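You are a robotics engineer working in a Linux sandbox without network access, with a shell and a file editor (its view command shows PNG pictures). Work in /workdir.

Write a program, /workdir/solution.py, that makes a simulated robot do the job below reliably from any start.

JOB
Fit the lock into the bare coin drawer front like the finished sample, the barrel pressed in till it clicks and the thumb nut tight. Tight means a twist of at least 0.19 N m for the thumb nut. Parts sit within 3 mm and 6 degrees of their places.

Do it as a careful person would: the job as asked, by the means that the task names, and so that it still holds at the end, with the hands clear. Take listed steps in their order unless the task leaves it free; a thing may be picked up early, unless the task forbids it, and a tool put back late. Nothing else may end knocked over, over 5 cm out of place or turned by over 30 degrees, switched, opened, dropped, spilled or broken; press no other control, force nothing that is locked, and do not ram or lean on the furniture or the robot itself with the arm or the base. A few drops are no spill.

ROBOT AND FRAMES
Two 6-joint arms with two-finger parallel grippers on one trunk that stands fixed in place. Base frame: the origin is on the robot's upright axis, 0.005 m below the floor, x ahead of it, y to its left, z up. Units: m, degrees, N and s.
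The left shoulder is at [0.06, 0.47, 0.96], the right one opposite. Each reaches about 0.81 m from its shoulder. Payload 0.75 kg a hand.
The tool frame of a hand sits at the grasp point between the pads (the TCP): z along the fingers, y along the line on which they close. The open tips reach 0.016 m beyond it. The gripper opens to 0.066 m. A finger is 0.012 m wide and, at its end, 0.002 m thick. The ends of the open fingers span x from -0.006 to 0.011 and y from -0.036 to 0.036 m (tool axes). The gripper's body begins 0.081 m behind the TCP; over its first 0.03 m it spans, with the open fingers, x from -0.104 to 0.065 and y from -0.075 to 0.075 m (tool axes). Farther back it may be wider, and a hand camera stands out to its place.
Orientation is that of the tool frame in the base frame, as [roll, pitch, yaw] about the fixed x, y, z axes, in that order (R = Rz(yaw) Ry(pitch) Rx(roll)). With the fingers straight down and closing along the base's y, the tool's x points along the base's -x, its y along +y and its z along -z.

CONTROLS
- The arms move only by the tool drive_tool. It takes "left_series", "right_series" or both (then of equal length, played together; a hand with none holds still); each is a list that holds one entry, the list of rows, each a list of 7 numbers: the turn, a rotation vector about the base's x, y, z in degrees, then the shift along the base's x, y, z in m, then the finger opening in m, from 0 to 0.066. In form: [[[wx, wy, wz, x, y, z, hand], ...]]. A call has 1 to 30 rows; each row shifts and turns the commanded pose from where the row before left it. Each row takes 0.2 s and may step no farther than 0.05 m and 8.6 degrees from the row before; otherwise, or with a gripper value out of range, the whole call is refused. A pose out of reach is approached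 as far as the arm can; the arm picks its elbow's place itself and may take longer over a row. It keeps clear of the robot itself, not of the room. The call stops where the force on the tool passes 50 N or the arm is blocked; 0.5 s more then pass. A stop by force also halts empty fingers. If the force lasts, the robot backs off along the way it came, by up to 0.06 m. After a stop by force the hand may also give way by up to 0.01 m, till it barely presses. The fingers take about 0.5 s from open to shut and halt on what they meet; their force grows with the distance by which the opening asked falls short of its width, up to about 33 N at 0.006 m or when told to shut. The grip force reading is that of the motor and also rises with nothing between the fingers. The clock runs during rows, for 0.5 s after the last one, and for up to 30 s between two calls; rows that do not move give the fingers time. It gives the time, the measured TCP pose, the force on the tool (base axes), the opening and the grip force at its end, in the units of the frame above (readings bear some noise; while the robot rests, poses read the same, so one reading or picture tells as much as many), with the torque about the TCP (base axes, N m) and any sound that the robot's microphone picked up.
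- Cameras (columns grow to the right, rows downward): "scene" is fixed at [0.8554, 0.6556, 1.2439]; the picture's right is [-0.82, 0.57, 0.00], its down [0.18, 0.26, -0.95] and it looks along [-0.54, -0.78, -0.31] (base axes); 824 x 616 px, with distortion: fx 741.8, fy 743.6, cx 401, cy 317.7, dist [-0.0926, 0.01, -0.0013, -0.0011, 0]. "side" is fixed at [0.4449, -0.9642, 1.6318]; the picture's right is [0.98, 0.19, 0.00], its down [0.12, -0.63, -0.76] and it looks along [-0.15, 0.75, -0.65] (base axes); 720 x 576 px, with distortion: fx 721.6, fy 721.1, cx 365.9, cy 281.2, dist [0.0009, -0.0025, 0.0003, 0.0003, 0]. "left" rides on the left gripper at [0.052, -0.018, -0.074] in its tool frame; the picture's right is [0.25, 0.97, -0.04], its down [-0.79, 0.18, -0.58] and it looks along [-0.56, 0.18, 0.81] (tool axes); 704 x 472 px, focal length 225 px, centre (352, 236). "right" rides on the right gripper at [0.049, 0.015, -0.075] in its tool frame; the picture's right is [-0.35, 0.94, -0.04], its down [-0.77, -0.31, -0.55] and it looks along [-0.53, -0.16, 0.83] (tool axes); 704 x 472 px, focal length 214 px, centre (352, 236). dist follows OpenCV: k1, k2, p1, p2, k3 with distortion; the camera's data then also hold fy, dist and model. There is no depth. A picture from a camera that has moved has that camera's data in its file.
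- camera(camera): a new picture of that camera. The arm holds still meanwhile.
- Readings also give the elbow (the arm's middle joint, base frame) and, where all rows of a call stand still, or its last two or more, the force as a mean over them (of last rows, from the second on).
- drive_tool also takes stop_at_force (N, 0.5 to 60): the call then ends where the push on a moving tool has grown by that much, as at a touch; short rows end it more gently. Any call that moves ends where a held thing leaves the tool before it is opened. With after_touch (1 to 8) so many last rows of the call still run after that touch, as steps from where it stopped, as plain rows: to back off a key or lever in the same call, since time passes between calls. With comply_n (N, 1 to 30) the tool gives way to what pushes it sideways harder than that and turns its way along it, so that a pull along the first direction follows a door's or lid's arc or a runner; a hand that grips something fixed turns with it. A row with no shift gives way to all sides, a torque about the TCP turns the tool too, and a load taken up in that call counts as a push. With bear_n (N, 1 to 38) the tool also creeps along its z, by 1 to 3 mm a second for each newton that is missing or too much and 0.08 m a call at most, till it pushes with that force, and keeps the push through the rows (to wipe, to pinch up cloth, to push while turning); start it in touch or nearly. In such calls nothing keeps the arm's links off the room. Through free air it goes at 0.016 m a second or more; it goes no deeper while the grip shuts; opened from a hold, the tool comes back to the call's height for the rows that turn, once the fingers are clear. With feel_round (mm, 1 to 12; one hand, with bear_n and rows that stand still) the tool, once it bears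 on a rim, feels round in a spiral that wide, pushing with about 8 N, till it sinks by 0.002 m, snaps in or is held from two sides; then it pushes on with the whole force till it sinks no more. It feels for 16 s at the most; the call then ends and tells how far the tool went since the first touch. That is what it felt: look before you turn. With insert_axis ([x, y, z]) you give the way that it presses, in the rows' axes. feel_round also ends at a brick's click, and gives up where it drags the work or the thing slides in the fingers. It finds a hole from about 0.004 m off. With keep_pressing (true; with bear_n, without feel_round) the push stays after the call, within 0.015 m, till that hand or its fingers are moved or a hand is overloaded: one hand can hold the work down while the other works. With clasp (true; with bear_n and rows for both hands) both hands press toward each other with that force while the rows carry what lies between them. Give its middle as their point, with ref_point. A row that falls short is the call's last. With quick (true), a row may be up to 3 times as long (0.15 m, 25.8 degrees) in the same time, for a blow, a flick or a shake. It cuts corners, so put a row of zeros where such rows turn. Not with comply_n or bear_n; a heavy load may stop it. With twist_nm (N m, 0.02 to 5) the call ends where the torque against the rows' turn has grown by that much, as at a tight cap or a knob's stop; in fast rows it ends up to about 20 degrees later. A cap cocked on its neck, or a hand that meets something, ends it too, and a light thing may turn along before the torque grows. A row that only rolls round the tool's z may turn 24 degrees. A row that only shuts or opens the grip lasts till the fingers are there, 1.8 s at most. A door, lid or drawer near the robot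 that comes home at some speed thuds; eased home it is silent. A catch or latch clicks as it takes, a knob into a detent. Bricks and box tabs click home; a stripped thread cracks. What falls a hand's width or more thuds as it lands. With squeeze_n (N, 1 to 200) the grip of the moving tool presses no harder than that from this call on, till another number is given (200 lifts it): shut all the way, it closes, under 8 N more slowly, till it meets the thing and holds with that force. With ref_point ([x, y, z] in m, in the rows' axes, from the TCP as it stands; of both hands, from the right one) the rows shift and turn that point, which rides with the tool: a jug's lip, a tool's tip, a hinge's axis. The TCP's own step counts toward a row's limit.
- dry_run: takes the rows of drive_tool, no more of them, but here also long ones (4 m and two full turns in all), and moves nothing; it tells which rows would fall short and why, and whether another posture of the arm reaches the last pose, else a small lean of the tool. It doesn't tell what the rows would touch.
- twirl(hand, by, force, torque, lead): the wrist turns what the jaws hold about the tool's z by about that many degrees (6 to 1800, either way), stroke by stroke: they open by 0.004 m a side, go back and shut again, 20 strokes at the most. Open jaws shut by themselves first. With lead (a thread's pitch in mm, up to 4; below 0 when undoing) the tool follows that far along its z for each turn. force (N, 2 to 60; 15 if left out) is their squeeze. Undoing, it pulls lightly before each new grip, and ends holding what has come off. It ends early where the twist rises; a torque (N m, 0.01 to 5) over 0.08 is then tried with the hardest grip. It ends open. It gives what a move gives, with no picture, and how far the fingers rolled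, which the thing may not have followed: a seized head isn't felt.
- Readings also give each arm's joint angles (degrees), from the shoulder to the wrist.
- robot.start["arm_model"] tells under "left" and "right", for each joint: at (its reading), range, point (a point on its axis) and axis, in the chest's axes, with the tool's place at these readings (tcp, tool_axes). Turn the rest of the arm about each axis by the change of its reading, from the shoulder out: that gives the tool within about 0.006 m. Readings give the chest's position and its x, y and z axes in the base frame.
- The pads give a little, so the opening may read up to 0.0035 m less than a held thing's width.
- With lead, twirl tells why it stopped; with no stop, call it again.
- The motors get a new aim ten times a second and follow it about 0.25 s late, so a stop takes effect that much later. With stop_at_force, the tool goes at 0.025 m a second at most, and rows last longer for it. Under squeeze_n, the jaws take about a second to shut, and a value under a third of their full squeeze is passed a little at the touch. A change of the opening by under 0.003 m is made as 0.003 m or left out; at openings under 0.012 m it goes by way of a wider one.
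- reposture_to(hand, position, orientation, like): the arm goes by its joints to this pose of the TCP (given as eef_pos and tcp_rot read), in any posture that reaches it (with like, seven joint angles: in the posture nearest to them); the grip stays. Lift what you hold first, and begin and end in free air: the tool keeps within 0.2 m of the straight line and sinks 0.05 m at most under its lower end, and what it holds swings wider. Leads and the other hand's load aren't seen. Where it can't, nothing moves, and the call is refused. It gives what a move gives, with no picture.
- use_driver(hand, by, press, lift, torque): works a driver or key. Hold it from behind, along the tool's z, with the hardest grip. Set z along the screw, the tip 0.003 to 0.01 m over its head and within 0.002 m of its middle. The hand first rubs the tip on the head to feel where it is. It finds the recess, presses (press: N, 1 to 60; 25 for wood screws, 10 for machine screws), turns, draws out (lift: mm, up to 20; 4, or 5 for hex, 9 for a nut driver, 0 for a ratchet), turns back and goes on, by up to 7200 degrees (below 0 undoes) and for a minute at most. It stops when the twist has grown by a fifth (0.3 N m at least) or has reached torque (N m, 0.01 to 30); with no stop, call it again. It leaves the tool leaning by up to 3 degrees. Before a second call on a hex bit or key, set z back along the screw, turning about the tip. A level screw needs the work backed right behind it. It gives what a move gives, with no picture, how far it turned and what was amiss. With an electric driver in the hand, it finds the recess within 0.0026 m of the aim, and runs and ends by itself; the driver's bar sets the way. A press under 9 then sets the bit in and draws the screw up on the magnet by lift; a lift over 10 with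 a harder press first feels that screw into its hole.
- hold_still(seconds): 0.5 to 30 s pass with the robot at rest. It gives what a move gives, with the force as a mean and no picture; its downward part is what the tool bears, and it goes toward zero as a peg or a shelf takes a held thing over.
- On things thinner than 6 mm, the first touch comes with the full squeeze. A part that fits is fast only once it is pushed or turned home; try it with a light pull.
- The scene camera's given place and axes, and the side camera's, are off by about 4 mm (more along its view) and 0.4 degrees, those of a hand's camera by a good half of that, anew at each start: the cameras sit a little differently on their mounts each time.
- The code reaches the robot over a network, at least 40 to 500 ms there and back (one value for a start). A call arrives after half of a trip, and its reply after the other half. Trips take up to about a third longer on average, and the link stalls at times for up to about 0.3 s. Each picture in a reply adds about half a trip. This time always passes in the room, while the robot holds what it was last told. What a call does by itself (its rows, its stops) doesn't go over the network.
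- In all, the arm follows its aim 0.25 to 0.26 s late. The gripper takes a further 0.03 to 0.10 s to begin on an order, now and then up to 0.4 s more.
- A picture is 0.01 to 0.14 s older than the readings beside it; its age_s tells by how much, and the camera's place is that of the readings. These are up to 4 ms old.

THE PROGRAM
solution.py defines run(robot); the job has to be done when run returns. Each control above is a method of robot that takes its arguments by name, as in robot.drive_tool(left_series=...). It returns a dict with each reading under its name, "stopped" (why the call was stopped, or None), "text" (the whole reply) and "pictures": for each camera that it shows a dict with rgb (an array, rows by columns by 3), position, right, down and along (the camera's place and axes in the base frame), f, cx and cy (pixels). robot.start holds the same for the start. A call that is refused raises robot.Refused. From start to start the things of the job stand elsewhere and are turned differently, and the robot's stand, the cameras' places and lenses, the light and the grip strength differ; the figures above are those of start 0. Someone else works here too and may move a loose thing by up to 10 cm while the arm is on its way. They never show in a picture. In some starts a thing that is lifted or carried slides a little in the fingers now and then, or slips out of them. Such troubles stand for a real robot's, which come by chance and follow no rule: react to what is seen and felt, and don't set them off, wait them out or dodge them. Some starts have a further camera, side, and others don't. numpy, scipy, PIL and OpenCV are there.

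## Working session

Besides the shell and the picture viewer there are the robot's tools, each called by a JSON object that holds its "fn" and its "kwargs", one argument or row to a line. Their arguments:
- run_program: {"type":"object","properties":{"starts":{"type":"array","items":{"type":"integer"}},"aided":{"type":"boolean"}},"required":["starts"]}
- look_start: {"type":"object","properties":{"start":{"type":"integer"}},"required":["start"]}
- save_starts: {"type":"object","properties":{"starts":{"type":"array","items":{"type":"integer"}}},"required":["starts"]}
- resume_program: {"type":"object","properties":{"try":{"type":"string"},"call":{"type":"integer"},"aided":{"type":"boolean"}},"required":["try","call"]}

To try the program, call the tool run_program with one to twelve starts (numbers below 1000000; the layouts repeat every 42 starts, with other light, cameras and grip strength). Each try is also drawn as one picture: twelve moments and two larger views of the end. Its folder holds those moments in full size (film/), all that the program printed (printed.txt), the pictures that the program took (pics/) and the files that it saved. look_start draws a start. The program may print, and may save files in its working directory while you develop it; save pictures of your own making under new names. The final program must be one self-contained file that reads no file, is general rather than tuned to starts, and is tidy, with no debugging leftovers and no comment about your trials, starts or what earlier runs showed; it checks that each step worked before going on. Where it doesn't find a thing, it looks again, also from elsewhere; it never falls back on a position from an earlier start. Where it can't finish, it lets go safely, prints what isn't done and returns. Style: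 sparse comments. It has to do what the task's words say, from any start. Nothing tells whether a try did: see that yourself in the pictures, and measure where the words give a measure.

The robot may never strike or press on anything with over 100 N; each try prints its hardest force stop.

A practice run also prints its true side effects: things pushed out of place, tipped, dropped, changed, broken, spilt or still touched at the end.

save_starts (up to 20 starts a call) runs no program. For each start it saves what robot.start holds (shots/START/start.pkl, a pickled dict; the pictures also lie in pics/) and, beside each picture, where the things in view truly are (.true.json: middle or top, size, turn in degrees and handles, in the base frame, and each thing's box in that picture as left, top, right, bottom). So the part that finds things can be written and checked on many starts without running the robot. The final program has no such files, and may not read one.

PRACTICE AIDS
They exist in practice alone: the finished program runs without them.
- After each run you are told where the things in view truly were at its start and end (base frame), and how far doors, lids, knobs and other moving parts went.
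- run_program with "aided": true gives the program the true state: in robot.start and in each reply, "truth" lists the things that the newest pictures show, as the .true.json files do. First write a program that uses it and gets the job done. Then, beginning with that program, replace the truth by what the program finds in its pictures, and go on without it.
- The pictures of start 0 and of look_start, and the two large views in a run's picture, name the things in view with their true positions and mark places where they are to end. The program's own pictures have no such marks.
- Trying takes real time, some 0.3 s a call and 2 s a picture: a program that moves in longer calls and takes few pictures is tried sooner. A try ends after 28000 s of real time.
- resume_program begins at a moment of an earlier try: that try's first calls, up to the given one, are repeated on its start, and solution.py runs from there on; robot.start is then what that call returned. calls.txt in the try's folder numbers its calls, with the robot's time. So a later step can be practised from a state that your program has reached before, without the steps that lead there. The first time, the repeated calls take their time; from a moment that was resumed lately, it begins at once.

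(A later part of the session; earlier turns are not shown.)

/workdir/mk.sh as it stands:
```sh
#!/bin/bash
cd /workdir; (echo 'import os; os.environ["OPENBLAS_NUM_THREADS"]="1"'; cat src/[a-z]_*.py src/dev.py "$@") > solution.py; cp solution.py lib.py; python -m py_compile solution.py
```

```bash
cd /workdir; cat src/c_scene.py src/d_arm.py
```

```text
# ---------------------------------------------------------------- estimation

Fit = namedtuple("Fit", "score twist information jacobian spread", defaults=[None] * 4)
SEEN = 0.32


def sigmas(tilt, turn, across, height):
    return np.array([tilt * DEG, tilt * DEG, turn * DEG, across, across, height])


class Frame:
    """A pose relative to a parent frame, with six entries in the filter's state."""

    def __init__(self, name, shape=None):
        self.name, self.shape = name, shape
        self.parent, self.local, self.slot = None, np.eye(4), None

    def world(self):
        return self.parent.world() @ self.local if self.parent else self.local

    def twists(self):
        return adjoint(self.world())

    def correct(self, change):
        self.local = self.local @ twist(change)


class Part(Frame):
    """A part with its origin in the middle of its foot and its length along x."""

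    def __init__(self, name, shape, colour, size, symmetry):
        super().__init__(name, shape)
        self.colour, self.size, self.symmetry = colour, np.array(size), symmetry
        self.skin = (grid((0, 0), 1, 1) + UP) * self.size * (0.36, 0.3, 0.9)
        self.turns = [flat(yaw=2 * np.pi * i / symmetry) for i in range(symmetry)]


class Scene:
    """Kalman filter over all frames and the lock's scale (state entry 0)."""

    def __init__(self):
        self.scale = 1.0
        self.frames = []
        self.cov = np.array([[0.04 ** 2]])
        self.rng = np.random.default_rng(0)

    def put(self, frame, parent, local, sigma):
        if frame.slot is None:
            frame.slot = slice(len(self.cov), len(self.cov) + 6)
            self.cov = np.pad(self.cov, (0, 6))
            self.frames.append(frame)
        frame.parent, frame.local = parent, local
        self.cov[frame.slot] = self.cov[:, frame.slot] = 0
        self.loosen(frame, sigma)
        return frame

    def attach(self, frame, parent, sigma):
        self.put(frame, parent, inv(parent.world()) @ frame.world(), sigma)

    def loosen(self, frame, sigma):
        self.cov[frame.slot, frame.slot] += np.diag(np.square(sigma))

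    def transform(self, frame, A):
        """Replace the frame's errors by A times the whole state's."""
        self.cov[frame.slot] = A @ self.cov
        self.cov[:, frame.slot] = self.cov @ A.T

    def tie(self, view, frame):
        """Note that the frame's place on its plane was read off this view and shares its errors."""
        T, J, _ = self.predict(view, frame)
        ray = inv(T)[:3, 3]
        J[:, frame.slot.start + 2:frame.slot.start + 5] = 0
        A = np.eye(len(self.cov))[frame.slot]
        A[2] -= J[2]
        A[3:5] -= (J[3:5] - np.outer(ray[:2] / ray[2], J[5])) * self.scale
        self.transform(frame, A)

    def turn_round(self, frame):
        half = flat(yaw=np.pi)
        frame.local = frame.local @ half
        self.transform(frame, adjoint(half) @ np.eye(len(self.cov))[frame.slot])

    def fade(self, frame, kept, sigma):
        """Let a passing error decay toward zero."""
        frame.local = twist(kept * np.r_[rotvec(frame.local[:3, :3]), frame.local[:3, 3]])
        self.cov[frame.slot] *= kept
        self.cov[:, frame.slot] *= kept
        self.loosen(frame, sigma * np.sqrt(1 - kept ** 2))

    def jacobian(self, frame):
        J = np.zeros((6, len(self.cov)))
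        while frame:
            J[:, frame.slot] = frame.twists()
            frame = frame.parent
        return J

    def sized(self, frame):
        k = self.scale if isinstance(frame, Part) else 1
        return frame.world() @ np.diag([k, k, k, 1])

    def occluders(self, view, but=None):
        back = inv(view.camera.world())
        return [(f.shape, back @ self.sized(f), 0.5 if isinstance(f, Part) else 1.0)
                for f in self.frames if f.shape and f.parent and f is not but]

    def predict(self, view, frame):
        """The frame's pose in the view, its derivative by the state and its covariance."""
        T = inv(view.camera.world()) @ self.sized(frame)
        J = adjoint(inv(frame.world())) @ (self.jacobian(frame) - self.jacobian(view.camera))
        if isinstance(frame, Part):
            J[3:] /= self.scale
            J[3:, 0] = inv(T)[:3, 3]
        return T, J, J @ self.cov @ J.T + np.diag(sigmas(0.2, 0.15, 0.15, 0.25) ** 2)

    def match(self, view, frame, jump=np.zeros(6)):
        T, J, spread = self.predict(view, frame)
        spread = spread + np.diag(jump ** 2)
        others = self.occluders(view, frame)
        args = frame.shape, T, spread, others
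        fits = [view.refine(*args, x) for x in view.guesses(*args, self.rng)]
        if not fits:
            return Fit(0.0)
        score, x, information = max(fits, key=lambda fit: fit[0])
        if isinstance(frame, Part):
            skin = apply(T @ twist(x), frame.skin)
            shown = view.shows(skin, others)
            if shown.any():
                score *= ramp(view.colour(frame.colour, skin[shown]).mean(), -0.2, 0.35)
        return Fit(score, x, information, J, spread)

    def observe(self, view, frame, jump=None):
        """Match the frame's shape and update the filter. With jump it may have moved by that much."""
        fit = self.match(view, frame)
        if jump is not None:
            moved = self.match(view, frame, jump)
            if moved.score > max(fit.score + 0.06, SEEN):
                self.loosen(frame, jump * np.repeat([1, self.scale], 3))
                fit = moved
        if fit.score < SEEN:
            return False
        gain = self.cov @ fit.jacobian.T @ inv(fit.spread)
        self.cov -= gain @ (fit.spread - inv(inv(fit.spread) + fit.information)) @ gain.T
        self.cov = (self.cov + self.cov.T) / 2
        change = gain @ fit.twist
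        self.scale *= np.exp(change[0])
        for other in self.frames:
            other.correct(change[other.slot])
        return True


# ---------------------------------------------------------------- arms

class Arm(Frame):
    """One arm. As a frame it is the tool pose from the joint readings plus their estimated offsets."""

    JOINTS = [0, 1, 3, 4, 5, 6]
    REACH = 592.0  # shoulder to wrist, a little short of stretched out
    TOUCH = 7.0  # N, more than friction explains
    SLACK = sigmas(0.35, 0.3, 0.7, 0.7)

    def __init__(self, robot, side, scene):
        super().__init__(side)
        self.robot, self.scene = robot, scene
        start, model = robot.start, robot.start["arm_model"][side]
        self.zero = np.radians(model["at"])[self.JOINTS]
        self.points = (np.array(model["point"])[self.JOINTS] + start["chest position"]) * 1000
        axes = np.array(model["axis"])[self.JOINTS]
        self.axes = axes / norm(axes, axis=1)[:, None]
        self.shoulder = self.points[1]
        self.home = self.aim = self.tool_reading(start)
        self.wrist = apply(inv(self.home), self.points[4])
        self.joints, self.offsets = self.zero, np.zeros(6)
        self.opening, self.sounds, self.parked = 66.0, [], False
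        scene.put(self, None, self.home, np.array([0.7, 0.8, 1.2, 2, 2.5, 2.5]) * DEG)
        self.tool = scene.put(Frame(side + " fingers"), self, np.eye(4), self.SLACK)
        mount = inv(self.home) @ camera_pose(start["pictures"][side])
        self.camera = scene.put(Frame(side), self.tool, mount, sigmas(0.25, 0.25, 2, 3))
        self.update(start)

    def forward(self, joints):
        """The tool pose and the twist of each joint about the base's origin."""
        T, twists = np.eye(4), np.zeros((2, 6, 3))
        for i, (axis, point, angle) in enumerate(zip(self.axes, self.points, joints - self.zero)):
            twists[:, i] = T[:3, :3] @ axis, apply(T, point)
            R = rot(axis * angle)
            T = T @ pose(R, point - R @ point)
        return T @ self.home, np.c_[twists[0], np.cross(twists[1], twists[0])].T

    def inverse(self, goal, joints=None):
        if joints is None:
            out, home = ((apply(T, self.wrist) - self.shoulder)[:2] for T in (goal, self.home))
            swing = np.arctan2(cross2(home, out), home @ out) * self.axes[0, 2]
            joints = np.array([self.zero[0] + swing, 0.5, 1.1, 0, 1.5, self.roll(goal)])
        weight = np.array([200, 200, 200, 1, 1, 1])
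        for _ in range(50):
            T, twists = self.forward(joints)
            rest = inv(T) @ goal
            error = np.r_[rotvec(rest[:3, :3]), rest[:3, 3]] * weight
            if norm(error) < 0.02:
                break
            J = adjoint(inv(T)) @ twists * weight[:, None]
            step = np.linalg.solve(J.T @ J + 4 * np.eye(6), J.T @ error)
            joints = joints + step * min(1, 0.3 / abs(step).max())
        return joints

    def wrist_vector(self, poses):
        return poses[..., :3, :3] @ self.wrist + poses[..., :3, 3] - self.shoulder

    def roll(self, poses):
        """The last joint's angle, roughly: zero with the camera toward the shoulder."""
        back = -self.wrist_vector(poses) * (1, 1, 0)
        x, y = ((back * poses[..., :3, i]).sum(-1) for i in (0, 1))
        return np.arctan2(y, x)

    def within_reach(self, T):
        out = self.wrist_vector(T)
        excess = norm(out[:2]) - np.sqrt(max((self.REACH + 6) ** 2 - out[2] ** 2, 1))
        return flat(*(-max(excess, 0) * out[:2] / norm(out[:2]))) @ T

    def twists(self):
        return self.joint_twists

    def correct(self, change):
        self.offsets = self.offsets + change
        self.local, self.joint_twists = self.forward(self.joints + self.offsets)

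    def tool_reading(self, reply):
        R = Rotation.from_euler("xyz", reply[self.name + "_tcp_rot"], degrees=True).as_matrix()
        return pose(R, np.array(reply[self.name + "_eef_pos"]) * 1000)

    def update(self, reply):
        self.reading = self.tool_reading(reply)
        self.width = reply[self.name + "_width"] * 1000
        # Joint friction shows mostly as a force along the arm, so take the part across it.
        out = self.wrist_vector(self.reading)[:2]
        self.load = np.r_[-0.2 * out / norm(out), 1] @ reply[self.name + "_contact_force"]
        self.torque = -self.reading[:3, 2] @ reply[self.name + "_moment"]
        self.sounds += [line for line in reply["text"].splitlines() if line.startswith("heard")]
        joints = self.inverse(self.reading, np.radians(reply[self.name + "_joint angles"])[self.JOINTS])
        self.scene.fade(self.tool, 0.95 * np.exp(-3 * norm(joints - self.joints)), self.SLACK)
        self.scene.loosen(self, np.full(6, 0.1 * DEG * np.sqrt(norm(joints - self.joints))))
        self.joints = joints
        self.correct(0)
        self.tool.shape = finger_shape(self.width)

    def drive(self, aims, opening=None, **options):
        """Play a list of commanded poses, one row each or more where the step is long."""
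        if opening is not None:
            self.opening = float(np.clip(opening, 0, 66))
        rows = []
        for aim in aims:
            turn = rotvec(aim[:3, :3] @ self.aim[:3, :3].T) / DEG
            shift = (aim[:3, 3] - self.aim[:3, 3]) / 1000
            n = int(max(norm(turn) / 8.4, norm(shift) / 0.048)) + 1
            rows += [np.r_[turn / n, shift / n, self.opening / 1000].tolist()] * n
            self.aim = aim
        for i in range(0, len(rows), 30):
            reply = self.robot.drive_tool(**{self.name + "_series": [rows[i:i + 30]]}, **options)
            self.update(reply)
            if reply["stopped"]:
                self.aim = self.reading
                return reply["stopped"]
            if "at its end" in reply["text"]:
                self.aim = pose(self.reading[:3, :3], self.aim[:3, 3])
        return None

    def grip(self, opening):
        self.drive([self.aim] * 2, opening)

    def as_read(self, goal):
        """What the arm reads when its tool is truly at goal."""
        joints = self.inverse(self.within_reach(goal @ inv(self.tool.local)))
        return self.forward(joints - self.offsets)[0]

    def recall(self, low, high, share=0.0):
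        """The command cannot be read back: in free air, pull its record toward the measured pose."""
        lag = self.aim[:3, 3] - self.reading[:3, 3]
        lean = rotvec(self.reading[:3, :3] @ self.aim[:3, :3].T)
        lag = np.r_[lag[:2] * (1 - share), np.clip(lag[2], low, high)]
        self.aim = pose(rot(share * lean) @ self.aim[:3, :3], self.reading[:3, 3] + lag)

    def move(self, goal, opening=None, step=35):
        """A straight move through free air that ends up to about a centimetre too high."""
        self.parked = False
        target = self.as_read(goal)
        for _ in range(3):
            begin = self.aim[:3, 3]
            way = target[:3, 3] - self.reading[:3, 3]
            end = self.within_reach(flat(z=6 if way[2] < -norm(way[:2]) else 13) @ target)
            first, last = self.inverse(self.aim, self.joints), self.inverse(end)
            last[5] = np.clip(last[5], -170 * DEG, 170 * DEG)
            turn = max(abs(last - first).max(), norm(rotvec(end[:3, :3] @ self.aim[:3, :3].T)))
            n = int(max(norm(way) / step, turn / (7 * DEG))) + 1
            path = [pose(self.forward(first + (last - first) * s)[0][:3, :3],
                         begin + (end[:3, 3] - begin) * s)
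                    for s in np.cumsum([0.5] + [1] * (n - 1) + [0.35, 0.15]) / n]
            if self.drive([self.within_reach(T) for T in path], opening):
                return False
            if abs(self.load) > self.TOUCH + 2:
                break
            self.recall(-6, 15, 0.5)
            if self.reading[2, 3] > target[2, 3] - 6:
                break
        return True

    def rise(self, height, opening=None):
        return self.move(flat(z=height) @ self.tool.world(), opening, step=14)

    def nudge(self, shift, turn=np.zeros(3), about=None):
        """A small shift, and turn about a point. The command never strays far sideways."""
        lever = np.zeros(3) if about is None else self.tool.world()[:3, 3] - about
        step = shift + rot(turn) @ lever - lever
        lag = (self.aim - self.reading)[:2, 3]
        step[:2] -= lag * max(1 - 4 / (norm(lag) + 1e-9), 0)
        lean = rotvec(self.aim[:3, :3] @ self.reading[:3, :3].T)
        turn = turn - lean * max(1 - 1.5 * DEG / (norm(lean) + 1e-9), 0)
        n = int(norm(step) / 5) + 1
        return self.drive([pose(rot(turn * s) @ self.aim[:3, :3], self.aim[:3, 3] + step * s)
                           for s in np.arange(1, n + 1) / n])

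    def relax(self):
        self.drive([flat(z=1) @ self.reading] * 2)

    def guide(self, frame, point, goal, height, tolerance, steps=12):
        """Steer a point of the tool or its load over the goal and down to a height above it.

        Ends early at a touch. Gives the point's offset from the goal.
        """
        for step in range(steps + 1):
            here = apply(frame.world(), point)
            offset = here - apply(goal, point)
            turn = rotvec(goal[:3, :3] @ frame.world()[:3, :3].T)
            miss, drop = norm(offset[:2]), offset[2] - height
            aligned = miss < tolerance and norm(turn) < 2 * DEG * tolerance
            if step == steps or (step and self.load > self.TOUCH) or (aligned and drop < 1):
                return offset
            if drop > 11:
                drop -= 8
            else:
                drop = np.clip(drop, 1.5, 3) if drop >= 1 and miss < 2 * tolerance + 0.5 else 0
            self.nudge(np.r_[-offset[:2] * (0.7 if miss < 4 else 0.9), -drop], 0.8 * turn, here)
            if apply(frame.world(), point)[2] < here[2] - 2 and 0 < self.load < 4.5:
                self.recall(-4, 4)

    def tip(self):
        return apply(self.tool.world(), TIP)

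    def effort(self, poses):
        """How awkward it is to work at these tool poses; 1000 or more is impossible."""
        reach = norm(self.wrist_vector(poses) + 20 * UP, axis=-1)
        tilt = np.arccos(np.clip(-poses[..., 2, 2], -1, 1))
        roll = abs(self.roll(poses))
        return ((tilt / (18 * DEG)) ** 2 + 3 * ramp(reach, 565, self.REACH) ** 2
                + 0.1 * roll + 3 * ramp(roll, 145 * DEG, 162 * DEG) ** 2
                + 1000 * ((reach > self.REACH) | (roll > 162 * DEG)))
```

```bash
cd /workdir; cat src/e_job.py
```

```text
# ---------------------------------------------------------------- the job

PAD = np.array([1.5, 0.0, 10.0])
TILTS = np.array([-36, -30, -24, -18, -12, -6, 0, 7, 14, 20]) * DEG  # below 0 lowers the camera
HANDOVER = 4.0  # planning cost of putting a part down and taking it again
SLID = sigmas(0, 6, 6, 0)
SLIPPED = sigmas(6, 3, 3, 3)


class GiveUp(Exception):
    pass


def hand_pose(point, yaw, tilt=0.0):
    R = rot(UP * yaw) @ np.diag([-1.0, 1, -1]) @ rot((0, tilt, 0))
    return pose(R, point - R @ PAD)


def hand_points(opening):
    """Points on the fingers, the gripper's body and its camera, in the tool frame."""
    finger = [(x, side * (opening / 2 + y), TIP[2] - up) for up in (0, 8, 18, 30, 42)
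              for x in (-5 - 0.3 * up, 2, 9 + 0.2 * up) for y in (0.1 * up, 3 + 0.44 * up)
              for side in (1, -1)]
    body = [(x, y, -81) for x in (-104, 65) for y in range(-75, 76, 15)]
    camera = [(x, y, z) for x, z in ((72, -60), (88, -85)) for y in range(-40, 41, 16)]
    return np.array(finger + body + camera)


class Job:
    def __init__(self, robot):
        self.robot = robot
        self.scene = scene = Scene()
        self.arms = [Arm(robot, side, scene) for side in ("left", "right")]
        pictures = robot.start["pictures"]
        self.cameras = [scene.put(Frame(name), None, camera_pose(pictures[name]), sigmas(0.4, 0.4, 4, 7))
                        for name in ("side", "scene") if name in pictures]
        self.table = scene.put(Frame("table"), None, flat(z=860), sigmas(0, 0, 0, 10))
        self.tray = Frame("tray")
        self.front = Part("front", front_shape(), "grey", (126, 94, PLATE_TOP), 2)
        self.barrel = Part("barrel", barrel_shape(), "brass", (20.2, 20.2, SHOULDER), 4)
        self.bars = [Part("bar", bar_shape(), "grey", (78, 12, BAR_TOP), 1) for _ in range(2)]
        self.cam = Part("cam", cam_shape(), "dark", (74, 21.9, CAM_TOP), 2)
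        self.nut = Part("nut", nut_shape(), "red", (26, 26, NUT_TOP), 16)
        self.parts = [self.barrel, *self.bars, self.cam, self.nut]
        self.fitted, self.tight = [], False
        self.tray_outline = None

    # ------------------------------------------------------------ looking

    def view(self, camera):
        return View(self.robot.camera(camera=camera.name)["pictures"][camera.name], camera)

    def look(self, arm, *parts):
        """Take a hand picture and tell for each part whether it is about where it was expected."""
        self.latest = view = self.view(arm.camera)
        if np.trace(self.scene.cov[arm.camera.slot, arm.camera.slot]) > 0.4:
            self.scene.observe(view, arm.tool)
        return [self.scene.observe(view, part, SLID if part.parent is self.table else SLIPPED)
                for part in parts]

    def in_tray(self, points):
        """How far the points lie inside the tray's outline."""
        if self.tray_outline is None:
            return np.full(np.shape(points)[:-1], -999.0)
        planes = walls(self.tray_outline)
        return -(np.asarray(points)[..., :2] @ planes[:, :2].T + planes[:, 3]).max(-1)

    def find_tray(self, views):
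        x, y = np.meshgrid(np.arange(150, 800, 2.0), np.arange(-750, 750, 2.0))
        best = -1
        for view in views:
            back = inv(view.camera.world()) @ self.table.world()

            def top_view(colour, z):
                points = apply(back, np.dstack([x, y, np.full_like(x, z)]))
                return view.colour(colour, points) * view.shows(points.reshape(-1, 3)).reshape(x.shape)

            def patches(z):
                mask = cv2.morphologyEx((top_view("green", z) > 0.5).astype(np.uint8),
                                        cv2.MORPH_CLOSE, np.ones((5, 5)))
                mask = cv2.morphologyEx(mask, cv2.MORPH_OPEN, np.ones((5, 5)))
                found = cv2.findContours(mask, cv2.RETR_EXTERNAL, cv2.CHAIN_APPROX_SIMPLE)[0]
                return [cv2.fillConvexPoly(0 * mask, cv2.convexHull(c), 1)
                        for c in found if cv2.contourArea(c) > 2000]
            contents = top_view("red", 14), top_view("brass", 14)
            for mask in (foot & rim for foot in patches(2) for rim in patches(TRAY_RIM)):
                if mask.sum() < 3000:
                    continue
                box = cv2.minAreaRect(np.c_[x[mask > 0], y[mask > 0]].astype(np.float32))
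                width, length = sorted(box[1])
                score = (sum(min((c * mask).sum() / 50, 1) for c in contents)
                         + 3 * (4 * mask.sum() / width / length - 1) - 2 * abs(length / width - 1.42)
                         - abs(length - 245) / 100)
                if score > best:
                    best = score
                    self.tray_outline = apply(flat(*box[0], yaw=box[2] * DEG),
                                              np.c_[rect(*box[1]), np.zeros(4)])[:, :2]
        return best > -1

    def candidates(self, view, part, centre, radius):
        """The likeliest poses of a part that stands on the table or in the tray."""
        back = inv(view.camera.world()) @ self.table.world()
        others = self.scene.occluders(view, part)
        step = 4 if part is self.front else 3
        turn = min(0.3, 3.2 * step / part.size[0])
        yaws = np.linspace(0, 2 * np.pi / part.symmetry, max(int(2 * np.pi / part.symmetry / turn), 1), False)
        found = []
        for tile in grid(centre, radius + 12 * step, 25 * step):
            spots = grid(tile, 12 * step, step)
            spots = spots[norm(spots[:, :2] - centre[:2], axis=1) < radius]
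            inside = self.in_tray(spots)
            if part is self.front:
                spots = spots[inside < -25]
            else:
                spots[:, 2] = (inside > 0) * (RAIL_TOP if part is self.cam else TRAY_FLOOR)
                spots = spots[view.shows(apply(back, spots + part.size[2] * UP), others)]
            spots = spots[view.shows(apply(back, spots))]
            if len(spots):
                core = part.skin * (part.size[1] / part.size[0], 1, 1)
                spots = spots[view.colour(part.colour, apply(back, spots[:, None] + core)).mean(1) > 0.3]
            for yaw in yaws if len(spots) else ():
                T = back @ flat(*spots.mean(0), yaw) @ np.diag([self.scene.scale] * 3 + [1])
                scores = view.scan(part, T, (spots - spots.mean(0)) @ back[:3, :3].T)
                found.append((scores.max(), flat(*spots[scores.argmax()], yaw)))
        kept = []
        for _, T in sorted(found, key=lambda item: -item[0]):
            near = [K for K in kept if norm(K[:2, 3] - T[:2, 3]) < 8]
            if len(kept) < 6 and all(part.symmetry == 1 and K[:3, 0] @ T[:3, 0] < 0 for K in near):
                kept.append(T)
        return kept

    def find(self, views, part, centre, radius, needed=0.38):
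        """Search the pictures for a part; if it is found, the filter takes it up anew."""
        scene = self.scene
        sigma = sigmas(0.05, 4, 4, {self.front: 0.01, self.cam: 4}.get(part, 0.5))
        was, cov = (part.parent, part.local), scene.cov.copy()
        best = needed, None, None
        for view in views:
            for T in self.candidates(view, part, centre, radius):
                scene.put(part, self.table, T, sigma)
                scene.tie(view, part)
                score = scene.match(view, part).score
                if score > best[0]:
                    best = score, view, T
        if best[1] is not None:
            scene.put(part, self.table, best[2], sigma)
            scene.tie(best[1], part)
            if any([scene.observe(view, part) for view in sorted(views, key=lambda v: v is not best[1])]):
                return True
        part.parent, part.local = was
        scene.cov[:len(cov), :len(cov)] = cov
        return False

    def overlook(self, point, height=130):
        """Hold a hand's camera over a point."""
        arm = min(self.arms, key=lambda a: norm(point[:2] - a.shoulder[:2]))
        out = point[:2] - arm.shoulder[:2]
        above = np.r_[point[:2], self.table.local[2, 3] + height]
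        poses = np.array([hand_pose(above, np.arctan2(out[1], out[0]), tilt) for tilt in TILTS[TILTS <= 0]])
        self.travel(arm, poses[np.minimum(arm.effort(flat(z=-60) @ poses), 1000).argmin()])
        return arm

    def search(self, part, arm=None):
        """Look for a part that is not where it was: close by, from the fixed cameras, then all round."""
        if part.parent:
            centre = part.world()[:3, 3]
        elif part is self.front or self.tray_outline is None:
            centre = self.ahead()
        else:
            centre = np.r_[self.tray_outline.mean(0), 0]
        if arm and self.find([self.latest], part, centre, 130):
            return
        if arm:
            self.travel(arm, flat(z=self.table.local[2, 3] + 160 - arm.tip()[2]) @ arm.tool.world())
            if self.find([self.view(arm.camera)], part, centre, 150):
                return
        if self.find([self.view(camera) for camera in self.cameras], part, centre, 150, 0.42):
            return
        for shift in ((0, 0), (70, 0), (-70, 0), (0, 130), (0, -130), (90, 130), (90, -130)):
            point = centre + (*shift, 0)
            if self.find([self.view(self.overlook(point).camera)], part, point, 150, 0.35):
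                return
        raise GiveUp(f"the {part.name} was not found")

    def ahead(self):
        return np.mean([arm.shoulder for arm in self.arms], axis=0) + (400, 0, 0)

    def survey(self):
        pictures = self.robot.start["pictures"]
        for arm in self.arms:
            self.scene.observe(View(pictures[arm.name], arm.camera), arm.tool)
        views = [View(pictures[camera.name], camera) for camera in self.cameras]
        self.find_tray(views)
        if not self.find(views, self.front, self.ahead(), 300, SEEN):
            self.search(self.front)
        self.visit(self.front)
        self.look(self.overlook(self.front.world()[:3, 3], 65), self.front)
        if not self.find_tray(views):
            for y in (-200, -400, 0, 200):
                if self.find_tray([self.view(self.overlook(self.ahead() + (0, y, 0), 220).camera)]):
                    break
            else:
                raise GiveUp("the parts tray was not found")
        middle = np.r_[self.tray_outline.mean(0), 0]
        for shift in ((20, 0), (0, 70), (0, -70), (70, 0)):
            missing = [part for part in (self.nut, self.barrel, self.cam, *self.bars) if not part.parent]
            if missing:
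                self.look(self.overlook(middle + (*shift, 0)))
                for part in missing:
                    self.find([self.latest], part, middle, 130)

    def visit(self, part):
        """Look at a part from close above, wherever it has got to."""
        for _ in range(4):
            arm = self.overlook(part.world()[:3, 3])
            if self.look(arm, part)[0]:
                return arm
            self.search(part, arm)
        raise GiveUp(f"the {part.name} could not be made out")

    # ------------------------------------------------------------ planning

    def seats(self, part):
        """The poses that the part may end in."""
        if part in self.bars:
            places = [turn @ flat(0.2 - PIN_X, GUIDE_Y, PLATE_TOP) for turn in self.front.turns]
            places = [T for T in places
                      if all(T[1, 3] * bar.local[1, 3] < 0 for bar in self.bars if bar in self.fitted)]
        elif part is self.barrel:
            places = [flat(z=HOLE_FLOOR)]
        else:
            x, y = np.clip(apply(self.barrel.local, SHOULDER * UP)[:2] / 2, -0.5, 0.5)
            places = [flat(x, y, HOLE_FLOOR + SHOULDER, np.pi / 2) if part is self.cam
                      else flat(x, y, THREAD_START)]
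        return np.array([self.front.world() @ pose(T[:3, :3], T[:3, 3] * self.scene.scale) @ turn
                         for T in places for turn in part.turns])

    def grasps(self, part):
        """Tool poses in the part's frame, and a cost for each."""
        height = TIP[2] - PAD[2] + {self.barrel: 10, self.cam: -0.5}.get(part, 1)
        sides = max(part.symmetry, 2)
        options = [(slide, i * 2 * np.pi / sides, tilt) for i in range(sides) for tilt in TILTS
                   for slide in ((0, -10, 7) if part in self.bars else (0,))]
        return (np.array([hand_pose((slide, 0, height), yaw, tilt) for slide, yaw, tilt in options]),
                np.array([abs(option[0]) / 10 for option in options]))

    def crowding(self, points, but, room=6):
        """A cost for sets of points that come near other things or the tray's rim."""
        gaps = [p.shape.gaps(apply(inv(self.scene.sized(p)), points))
                for p in (self.front, *self.parts) if p.parent and p is not but]
        above = points[..., 2] - self.table.local[2, 3] - TRAY_RIM
        gaps.append(np.maximum(abs(self.in_tray(points) - 3) - 6, above).min(-1)[None])
        return 20 * (ramp(np.concatenate(gaps), room, -4) ** 2).sum(0)

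    def awkwardness(self, arm, poses, part, spare):
        points = hand_points(part.size[1] * self.scene.scale + spare)
        cost = arm.effort(poses)
        some = poses[cost < 1000]
        cost[cost < 1000] += self.crowding(points @ some[:, :3, :3].transpose(0, 2, 1) + some[:, None, :3, 3], part)
        return cost

    def spots(self, part):
        """Free poses in the tray and on the table between it and the front."""
        corners = apply(self.scene.sized(self.front), np.c_[rect(*self.front.size[:2]), np.zeros(4)])
        corners = np.r_[corners[:, :2], self.tray_outline]
        bounds = ConvexHull(corners).equations
        points = grid(corners.mean(0), 300, 12)
        points = points[(points[:, :2] @ bounds[:, :2].T + bounds[:, 2]).max(1) < -15]
        points[:, 2] = self.table.local[2, 3] + TRAY_FLOOR * (self.in_tray(points) > 0)
        yaws = np.arange(0, 2 * np.pi / part.symmetry - 0.01, np.pi / 8)
        poses = (np.array([flat(*p) for p in points])[:, None] @ [flat(yaw=a) for a in yaws]).reshape(-1, 4, 4)
        foot = np.array([(x, y, 0) for x in np.linspace(-0.5, 0.5, 7) for y in (-0.5, 0.5)]) * part.size + 5 * UP
        return poses[self.crowding(foot @ poses[:, :3, :3].transpose(0, 2, 1) + poses[:, None, :3, 3], part, 9) == 0]

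    def plan(self, part, doubt=0.0, holder=None):
        """Choose the arm, the grasp and where to put the part: its seat, or a spot for a new grasp."""
        grasps, costs = self.grasps(part)
        seats = self.seats(part)
        costs = costs + doubt * self.scene.rng.random(len(costs))
        seated = {arm: costs + 2 * self.awkwardness(arm, seats[:, None] @ grasps, part, 2).min(0)
                  for arm in self.arms}
        floor = min(cost.min() for cost in seated.values())
        if holder:
            firsts = {holder: (inv(part.local)[None], np.zeros(1))}
            cost = 2 * self.awkwardness(holder, seats @ inv(part.local), part, 2)
            best = cost.min() - floor - 3, holder, None, None
        else:
            firsts = {arm: (grasps, self.awkwardness(arm, part.world() @ grasps, part, 12) + costs)
                      for arm in self.arms}
            total = np.array([firsts[arm][1] + seated[arm] - floor for arm in self.arms])
            a, g = np.unravel_index(total.argmin(), total.shape)
            best = total[a, g], self.arms[a], grasps[g], None
        spots = self.spots(part) if best[0] > HANDOVER else []
        for arm, (held, picking) in firsts.items():
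            some = np.argsort(picking)[:24]
            held, picking = held[some], picking[some] + HANDOVER
            if not len(spots) or picking[0] > best[0]:
                continue
            for other in self.arms:
                some = np.flatnonzero(seated[other] < floor + 30)
                if not len(some):
                    continue
                taken, seating = grasps[some], seated[other][some] - floor
                bound = ((arm.effort(spots[:, None] @ held) + picking).min(1)
                         + (other.effort(spots[:, None] @ taken) + seating).min(1))
                order = np.argsort(bound)
                for i in np.r_[order[:30], order[30:400:8]]:
                    if bound[i] > best[0] - 0.2:
                        break
                    giving = self.awkwardness(arm, spots[i] @ held, part, 8) + picking
                    cost = giving.min() + (self.awkwardness(other, spots[i] @ taken, part, 12) + seating).min()
                    if cost < best[0]:
                        best = cost, arm, held[giving.argmin()], spots[i]
        if best[0] >= 900 or floor >= 1000:
            raise GiveUp(f"no arm can bring the {part.name} to its place")
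        return best[1:]

    # ------------------------------------------------------------ handling

    def clear(self, arm):
        low = self.table.local[2, 3] + 68 - arm.tip()[2]
        return arm.rise(low + 6) if low > 0 else True

    def park(self, arm):
        if not arm.parked:
            self.clear(arm)
            x, y, _ = arm.shoulder
            arm.move(hand_pose((x + 230, y * 0.8, self.table.local[2, 3] + 200), -np.sign(y) * 0.5), step=45)
            arm.parked = True

    def travel(self, arm, goal, opening=None):
        for other in self.arms:
            if other is not arm:
                self.park(other)
        return self.clear(arm) and arm.move(goal, opening)

    def holds(self, arm, part):
        return arm.width > 0.7 * part.size[1] * self.scene.scale - 2

    def reach_for(self, arm, part, grasp):
        """From close above, put the open fingers round a part and shut them."""
        base = [self.front] if part.parent is self.front else []
        arm.guide(arm.tool, PAD, part.world() @ grasp, part.size[2] + 6, 1.5)
        if not self.look(arm, *base, part)[0]:
            return False
        offset = arm.guide(arm.tool, PAD, part.world() @ grasp, 0, 1.0)
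        if offset[2] > min(5, 0.55 * part.size[2]) or offset[2] < -6 or norm(offset[:2]) > 3:
            return False
        arm.grip(0)
        return self.holds(arm, part) and arm.width < part.size[1] * self.scene.scale + 1

    def pick(self, arm, part, grasp):
        opening = part.size[1] * self.scene.scale + 12
        base = [self.front] if part.parent is self.front else []
        planned = part.world()
        self.travel(arm, flat(z=70) @ planned @ grasp, 60)
        if not self.look(arm, *base, part)[-1]:
            self.search(part, arm)
            return False
        if part in self.bars and not base:
            self.check_direction(part)
        if abs(part.world() - planned)[:2, :2].max() > 0.3 and part is not self.nut:
            return False
        arm.move(flat(z=40) @ part.world() @ grasp, opening)
        if not self.reach_for(arm, part, grasp):
            arm.grip(opening)
            arm.rise(40)
            return False
        # The pads centre the part and square it to their faces.
        T = inv(arm.tool.world()) @ part.world()
        R = rot(np.cross(T[:3, :3] @ grasp[:3, 1], (0, 1, 0)))
        middle = apply(T, apply(grasp, PAD))
        T = flat(*middle * (1, 0, 1)) @ pose(R) @ flat(*-middle) @ T
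        self.scene.put(part, arm.tool, T, sigmas(0.8, 0.6, 0.6, 0.7))
        self.clear(arm)
        return self.still_held(arm, part)

    def check_direction(self, bar):
        """A bar looks much the same either way round, so compare both."""
        score = self.scene.match(self.latest, bar, sigmas(0, 1, 2, 0)).score
        self.scene.turn_round(bar)
        if self.scene.match(self.latest, bar, sigmas(0, 1, 2, 0)).score < score + 0.01:
            self.scene.turn_round(bar)

    def still_held(self, arm, part):
        if self.holds(arm, part):
            return True
        self.scene.put(part, self.table, flat(*arm.tip()[:2]), SLID)
        arm.grip(66)
        self.look(arm)
        self.search(part, arm)
        return False

    def check_hold(self, arm, part, *others):
        self.scene.loosen(part, sigmas(0.5, 0.2, 0.2, 0.2))
        return self.look(arm, *others, part)

    def let_go(self, arm, part, parent, height):
        """Release a part that is expected to settle level at a height over its new parent."""
        arm.relax()
        arm.grip(arm.width + 6)
        T = inv(parent.world()) @ part.world()
        self.scene.put(part, parent, flat(*T[:2, 3], height, heading(T)), sigmas(0.3, 1.5, 1, 0.3))
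        arm.rise(30)

    def set_down(self, arm, part, spot):
        self.travel(arm, flat(z=60) @ spot @ inv(part.local))
        if not self.still_held(arm, part):
            return
        self.check_hold(arm, part)
        arm.guide(part, np.zeros(3), spot, -8, 2.0, 16)
        self.let_go(arm, part, self.table, TRAY_FLOOR * (self.in_tray(spot[:3, 3]) > 0))
        arm.rise(35, 60)
        if not self.look(arm, part)[0]:
            self.search(part, arm)

    def insert(self, arm, part):
        """Bring a held part into its seat, let go and tell whether it sits right."""
        scene, origin = self.scene, np.zeros(3)
        seats = self.seats(part)
        choice = self.awkwardness(arm, seats @ inv(part.local), part, 2).argmin()

        def seat():
            return self.seats(part)[choice]

        def offset():
            scene.loosen(self.front, sigmas(0, 0.3, 0.5, 0))
            self.check_hold(arm, part, self.front)
            return (part.world() - seat())[:3, 3]
        height = self.table.local[2, 3] + 68 - seat()[2, 3]
        self.travel(arm, flat(z=height) @ seat() @ inv(part.local))
        if not self.still_held(arm, part):
            return False
        if not self.check_hold(arm, part, self.front)[0]:
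            self.search(self.front, arm)
            return False
        entry, deep = {self.barrel: (8, 6.5), self.cam: (10, 3.5), self.nut: (9, 3)}.get(part, (5, 2.5))
        for attempt in range(7):
            shift = flat(*scene.rng.normal(size=2) * 0.15 * attempt)
            for _ in range(2):
                arm.guide(part, origin, shift @ seat(), entry + 6, 0.6, 8)
                if norm(offset()[:2] - shift[:2, 3]) < 1.2:
                    break
            arm.guide(part, origin, shift @ seat(), entry + 5, 0.45, 5)
            arm.guide(part, origin, shift @ seat(), -3, 0.5, 14)
            if not self.still_held(arm, part):
                return False
            if part is self.barrel:
                if self.press_home(arm):
                    break
            elif offset()[2] < deep:
                break
            arm.relax()
            arm.rise(entry + 12 - (part.world() - seat())[2, 3])
        else:
            return False
        self.let_go(arm, part, self.front, (inv(self.front.world()) @ seat())[2, 3])
        arm.rise(15, 60)
        return self.sits_right(arm, part)

    def press_home(self, arm):
        arm.sounds.clear()
        for _ in range(20):
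            arm.nudge(-4 * UP)
            if any("snap" in sound or "click" in sound for sound in arm.sounds):
                return True
            if arm.load > 40:
                break
        return False

    def sits_right(self, arm, part):
        self.scene.loosen(self.front, sigmas(0, 1.5, 3, 0))
        if not all(self.look(arm, self.front, part)):
            return False
        errors = inv(self.seats(part)) @ part.world()
        error = min(errors, key=lambda T: norm(T - np.eye(4)))
        return norm(error[:2, 3]) < 2.2 and error[2, 3] < 2.5 and error[2, 2] > np.cos(4 * DEG)

    def fit(self, part):
        for attempt in range(10):
            arm = next((arm for arm in self.arms if part.parent is arm.tool), None)
            if arm:
                spot = self.plan(part, holder=arm)[2]
            else:
                arm, grasp, spot = self.plan(part, doubt=max(attempt - 2, 0))
                if not self.pick(arm, part, grasp):
                    continue
            if spot is not None:
                self.set_down(arm, part, spot)
            elif self.insert(arm, part):
                self.fitted.append(part)
                return
        raise GiveUp(f"the {part.name} would not go into its place")


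def run(robot):
    job = Job(robot)
    try:
        job.survey()
        for part in job.parts:
            job.fit(part)
    except GiveUp as reason:
        print("Not finished:", reason)
```

```bash
cd /workdir; cat src/dev.py ov.py t13.py common.py mont.py
```

```text
# ================================================================ DEV ONLY
import pickle, os, time, sys, traceback
np.set_printoptions(precision=1, suppress=True, linewidth=220, floatmode="fixed")
cv2.setNumThreads(1)
DEV = dict(n=0, job=None, log=None, truth={}, calls=0, max=1200, wall=2700, t0=time.time())
def log(*a):
    if DEV["log"] is None: DEV["log"] = open("log.txt", "w", buffering=1)
    print("#%d" % DEV["n"], *a, file=DEV["log"])
class Spy:
    def __init__(s, robot): s.r = robot; s.start = robot.start; s.Refused = robot.Refused
    def __getstate__(s): return {}
    def __getattr__(s, name):
        if name.startswith("__") or name == "r": raise AttributeError(name)
        def call(**kw):
            DEV["calls"] += 1
            if DEV["calls"] > DEV["max"] or time.time() - DEV["t0"] > DEV["wall"]: raise SystemExit("watchdog")
            if name == "camera" or DEV.get("dirty"): save("after")
            DEV["dirty"] = name == "camera"
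            r = getattr(s.r, name)(**kw); DEV["n"] += 1; DEV["last"] = r
            if r.get("truth"): DEV["truth"] = r["truth"]
            if name == "camera":
                c = dict(r["pictures"][kw["camera"]]); c["rgb"] = cv2.imencode(".png", c["rgb"], [cv2.IMWRITE_PNG_COMPRESSION, 0])[1]; pickle.dump((kw["camera"], c), open("ck/%03d.pic" % DEV["n"], "wb"))
            elif name != "dry_run":
                h = kw.get("hand") or ("left" if "left_series" in kw else "right")
                extra = [l for l in r["text"].split("\n") if not l.startswith(("left_", "right_", "clock", "chest", "left joints", "right joints", "stops so far"))]
                fs = [f.name for f in traceback.extract_stack()[-5:-1] if f.name not in ("drive", "g")][-2:]
                log("   ", "/".join(fs), "t%.0f" % r["clock"], np.array(r[h + "_eef_pos"]) * 1000, "lag", [a for a in DEV["job"].arms if a.name == h][0].aim[:3, 3] - np.array(r[h + "_eef_pos"]) * 1000, "F", np.array(r[h + "_contact_force"]), "M", r[h + "_moment"][2], "w%.1f" % (r[h + "_width"] * 1000), "g%.0f" % r[h + "_gripper_force"], *(["!!", r["stopped"], extra] if extra or r["stopped"] else []))
            return r
        return call
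def save(tag):
    if DEV["job"] is not None:
        os.makedirs("ck", exist_ok=True)
        import gzip, io
        class P(pickle.Pickler):
            def persistent_id(s, o):
                if isinstance(o, type) and o.__name__ in GLOBALS and GLOBALS[o.__name__] is o and o.__name__ not in ("Rotation",): return o.__name__
                if isinstance(o, View): return "None"
        with gzip.open("ck/%03d.pkl" % DEV["n"], "wb", 1) as f: P(f).dump(DEV["job"])
def restore(path):
    import gzip
    class U(pickle.Unpickler):
        def persistent_load(s, n): return GLOBALS.get(n)
    return U(gzip.open(path)).load()
def resumed(robot, run, n):
    job = restore("/workdir/runs/%s/ck/%03d.pkl" % (run, n)); spy = Spy(robot); job.robot = spy
    for a in job.arms: a.robot = spy
    DEV.update(job=job, n=n); return job
_observe, _match = Scene.observe, Scene.match
def _mat(self, *a):
    f = _match(self, *a); DEV.setdefault("scores", []).append(f.score); return f
def _obs(self, view, frame, jump=None):
    DEV["scores"] = []; a = inv(view.camera.world()) @ frame.world(); s = _observe(self, view, frame, jump)
    d = inv(a) @ inv(view.camera.world()) @ frame.world()
    log("      see", view.camera.name, frame.name, "/".join("%.2f" % x for x in DEV["scores"]), *(["d", rotvec(d[:3, :3]) / DEG, d[:3, 3], "k%.3f" % self.scale] if s else ["--"]))
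    return s
Scene.observe, Scene.match = _obs, _mat
def rel(job, p):
    T = inv(job.front.world()) @ p.world(); return np.r_[T[:3, 3]/job.scene.scale, rotvec((flat(yaw=-heading(T))@T)[:3, :3])[:2]/DEG, heading(T)/DEG]
def _wrap(name):
    f = getattr(Job, name, None)
    def g(self, *a, **k):
        t = time.process_time(); ps = [x for x in a if isinstance(x, Part)]; names = [x.name for x in a if isinstance(x, Frame)]
        if name != "look": log(">>", name, *names)
        r = f(self, *a, **k); p = ps[0] if ps else None
        if name == "look":
            for p in ps:
                if p is not self.front and p.parent and self.front.parent and norm(rel(self, p)[:2]) < 70: log("rel", p.name, rel(self, p))
        else: log("<<", name, *names, r if isinstance(r, (bool, str, np.bool_)) else "", *([p.world()[:3, 3], "%.0f" % (heading(p.world())/DEG)] if p and p.parent else []), *(["rel", rel(self, p)] if p and p.parent is self.front else []), "cpu %.1f" % (time.process_time()-t))
        return r
    if f: setattr(Job, name, g)
for _n in "survey find search pick set_down insert look tighten fit plan stroke draw_near inspect".split(): _wrap(_n)
_Job = Job.__init__
def _init(self, robot):
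    _Job(self, robot if isinstance(robot, Spy) else Spy(robot)); DEV["job"] = self
Job.__init__ = _init
GLOBALS = globals()
"""ov.py RUN call call ... : overlays of the filter's state after each picture"""
import sys,glob,json
from lib import *
from mont import mont
def pic(run,n):
    p=f'/workdir/runs/{run}/ck/{n:03d}.pic'
    if os.path.exists(p): name,c=pickle.load(open(p,'rb'));c['rgb']=cv2.imdecode(c['rgb'],1);return name,c
    i=[int(l.split()[0]) for l in open(f'runs/{run}/calls.txt') if 'camera' in l].index(n)
    f=sorted(glob.glob(f'/workdir/runs/{run}/pics/*.png'))[4+i];c=json.load(open(f[:-3]+'json'));c['rgb']=cv2.imread(f)[...,::-1];return f.split('_')[-1][:-4],c
def state(run,n,after=True):
    ns=sorted(int(f[-7:-4]) for f in glob.glob(f'/workdir/runs/{run}/ck/*.pkl'));m=([k for k in ns if k>=n]+[ns[-1]])[0] if after else n-1
    job=restore(f'/workdir/runs/{run}/ck/{m:03d}.pkl');name,c=pic(run,n);return job,View(c,[f for f in job.scene.frames if f.name==name][-1]),c
def draw(job,v,c,box=(200,70,300,200),s=2):
    o=cv2.warpAffine(c['rgb'][...,::-1],np.array([[s,0,-s*box[0]],[0,s,-s*box[1]]],float),(int(box[2]*s),int(box[3]*s)),flags=cv2.INTER_CUBIC)
    for f in job.scene.frames:
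        if f.shape and f.parent:
            T=job.scene.predict(v,f)[0];e=v.outline(f.shape,T,job.scene.occluders(v,f))[0]
            for p in (v.project(apply(T,e[:,:3]))-box[:2])*s: cv2.circle(o,tuple((p*16).astype(int)),16,(255,0,255) if f.name=='front' else (255,200,0),-1,cv2.LINE_AA,4)
    return o
if __name__=='__main__':
    a=sys.argv[1:];kw={};cols=3
    if a[0]=='-f': a=a[1:];kw=dict(box=(0,0,704,472),s=1);cols=2
    if a[0]=='-z': a=a[1:];kw=dict(box=(270,130,165,130),s=4);cols=2
    run=glob.glob('runs/*'+a[0].replace('/','_start'))[0][5:];ims=[]
    for n in map(int,a[1:]):
        o=draw(*state(run,n),**kw);cv2.putText(o,str(n),(5,22),0,.7,(0,0,255),2);ims.append(o)
    cv2.imwrite('tmp/a.png',mont(ims,min(cols,len(ims)),ims[0].shape[1]))
from lib import *
from common import load,get
import lib
class R:
    Refused=Exception
for s in map(int,sys.argv[2:]):
    d,th=load(s)
    if not th: continue
    if sys.argv[1]=='scene': d['pictures'].pop('side')
    r=R();r.start=d;job=Job(r);views=[View(d['pictures'][c.name],c) for c in job.cameras];t=time.process_time()
    f=get(th,'bare coin drawer front')[0];tr=get(th,'green parts tray')[0]
    ok=job.find_tray(views);DEV['scores']=[];t1=time.process_time();sc=DEV['scores']
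    okf=job.find(views,job.front,job.ahead(),300,SEEN);t2=time.process_time()
    z=job.table.local[2,3]-f['foot_top_z'][0]*1000;e=job.front.world()[:2,3]-np.array(f['centre'][:2])*1000;job.table.local[2,3]-=z;ok=job.find_tray(views)
    o=job.tray_outline
    print(s,'tray',ok and (o.mean(0)-np.array(tr['centre'][:2])*1000).round().astype(int),ok and (np.sort(norm(o[:2]-o[1:3],axis=1))-np.sort(tr['size'][:2])*1000).round().astype(int),'front',okf and e.round().astype(int),'z%.0f k%.2f'%(z,job.scene.scale-f['size'][0]/.126),(np.array(sc)*100).astype(int),'%.1f %.1f'%(t1-t,t2-t1))
import json,glob,pickle,numpy as np,cv2
def load(s):
    d=pickle.load(open(f'/workdir/shots/{s}/start.pkl','rb'))
    th={}
    for f in sorted(glob.glob(f'/workdir/shots/{s}/pics/*.true.json')):
        for t in json.load(open(f))['things']:
            th[(t['name'],tuple(t['centre']))]=t
    return d,list(th.values())
def get(th,n): return [t for t in th if t['name']==n]
def proj(c,P):
    P=np.asarray(P,float);d=P-np.asarray(c['position'])
    z=d@np.asarray(c['along']);x=d@np.asarray(c['right'])/z;y=d@np.asarray(c['down'])/z
    if 'dist' in c:
        k1,k2,p1,p2,k3=c['dist'];r=x*x+y*y;k=1+k1*r+k2*r*r+k3*r**3
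        x,y=x*k+2*p1*x*y+p2*(r+2*x*x),y*k+p1*(r+2*y*y)+2*p2*x*y
    return np.stack([c['f']*x+c['cx'],c.get('fy',c['f'])*y+c['cy']],-1)
import sys,cv2,numpy as np
def mont(ims,cols,w):
    out=[]
    for im in ims:
        h=int(ims[0].shape[0]*w/ims[0].shape[1])
        out.append(cv2.resize(im,(w,h),interpolation=cv2.INTER_AREA if w<im.shape[1] else cv2.INTER_CUBIC))
    while len(out)%cols: out.append(out[0]*0)
    return np.vstack([np.hstack(out[i:i+cols]) for i in range(0,len(out),cols)])
if __name__=='__main__':
    o,cols,w=sys.argv[1],int(sys.argv[2]),int(sys.argv[3])
    ims=[]
    for f in sys.argv[4:]:
        im=cv2.imread(f); cv2.putText(im,f[-28:],(5,25),0,0.8,(255,0,255),2); ims.append(im)
    cv2.imwrite(o,mont(ims,cols,w))
```

```bash
cd /workdir; python mont.py tmp/a.png 2 700 shots/12/pics/*scene.png shots/32/pics/*scene.png shots/20/pics/*scene.png shots/24/pics/*scene.png; ./mk.sh
```

```text
(no output)
```

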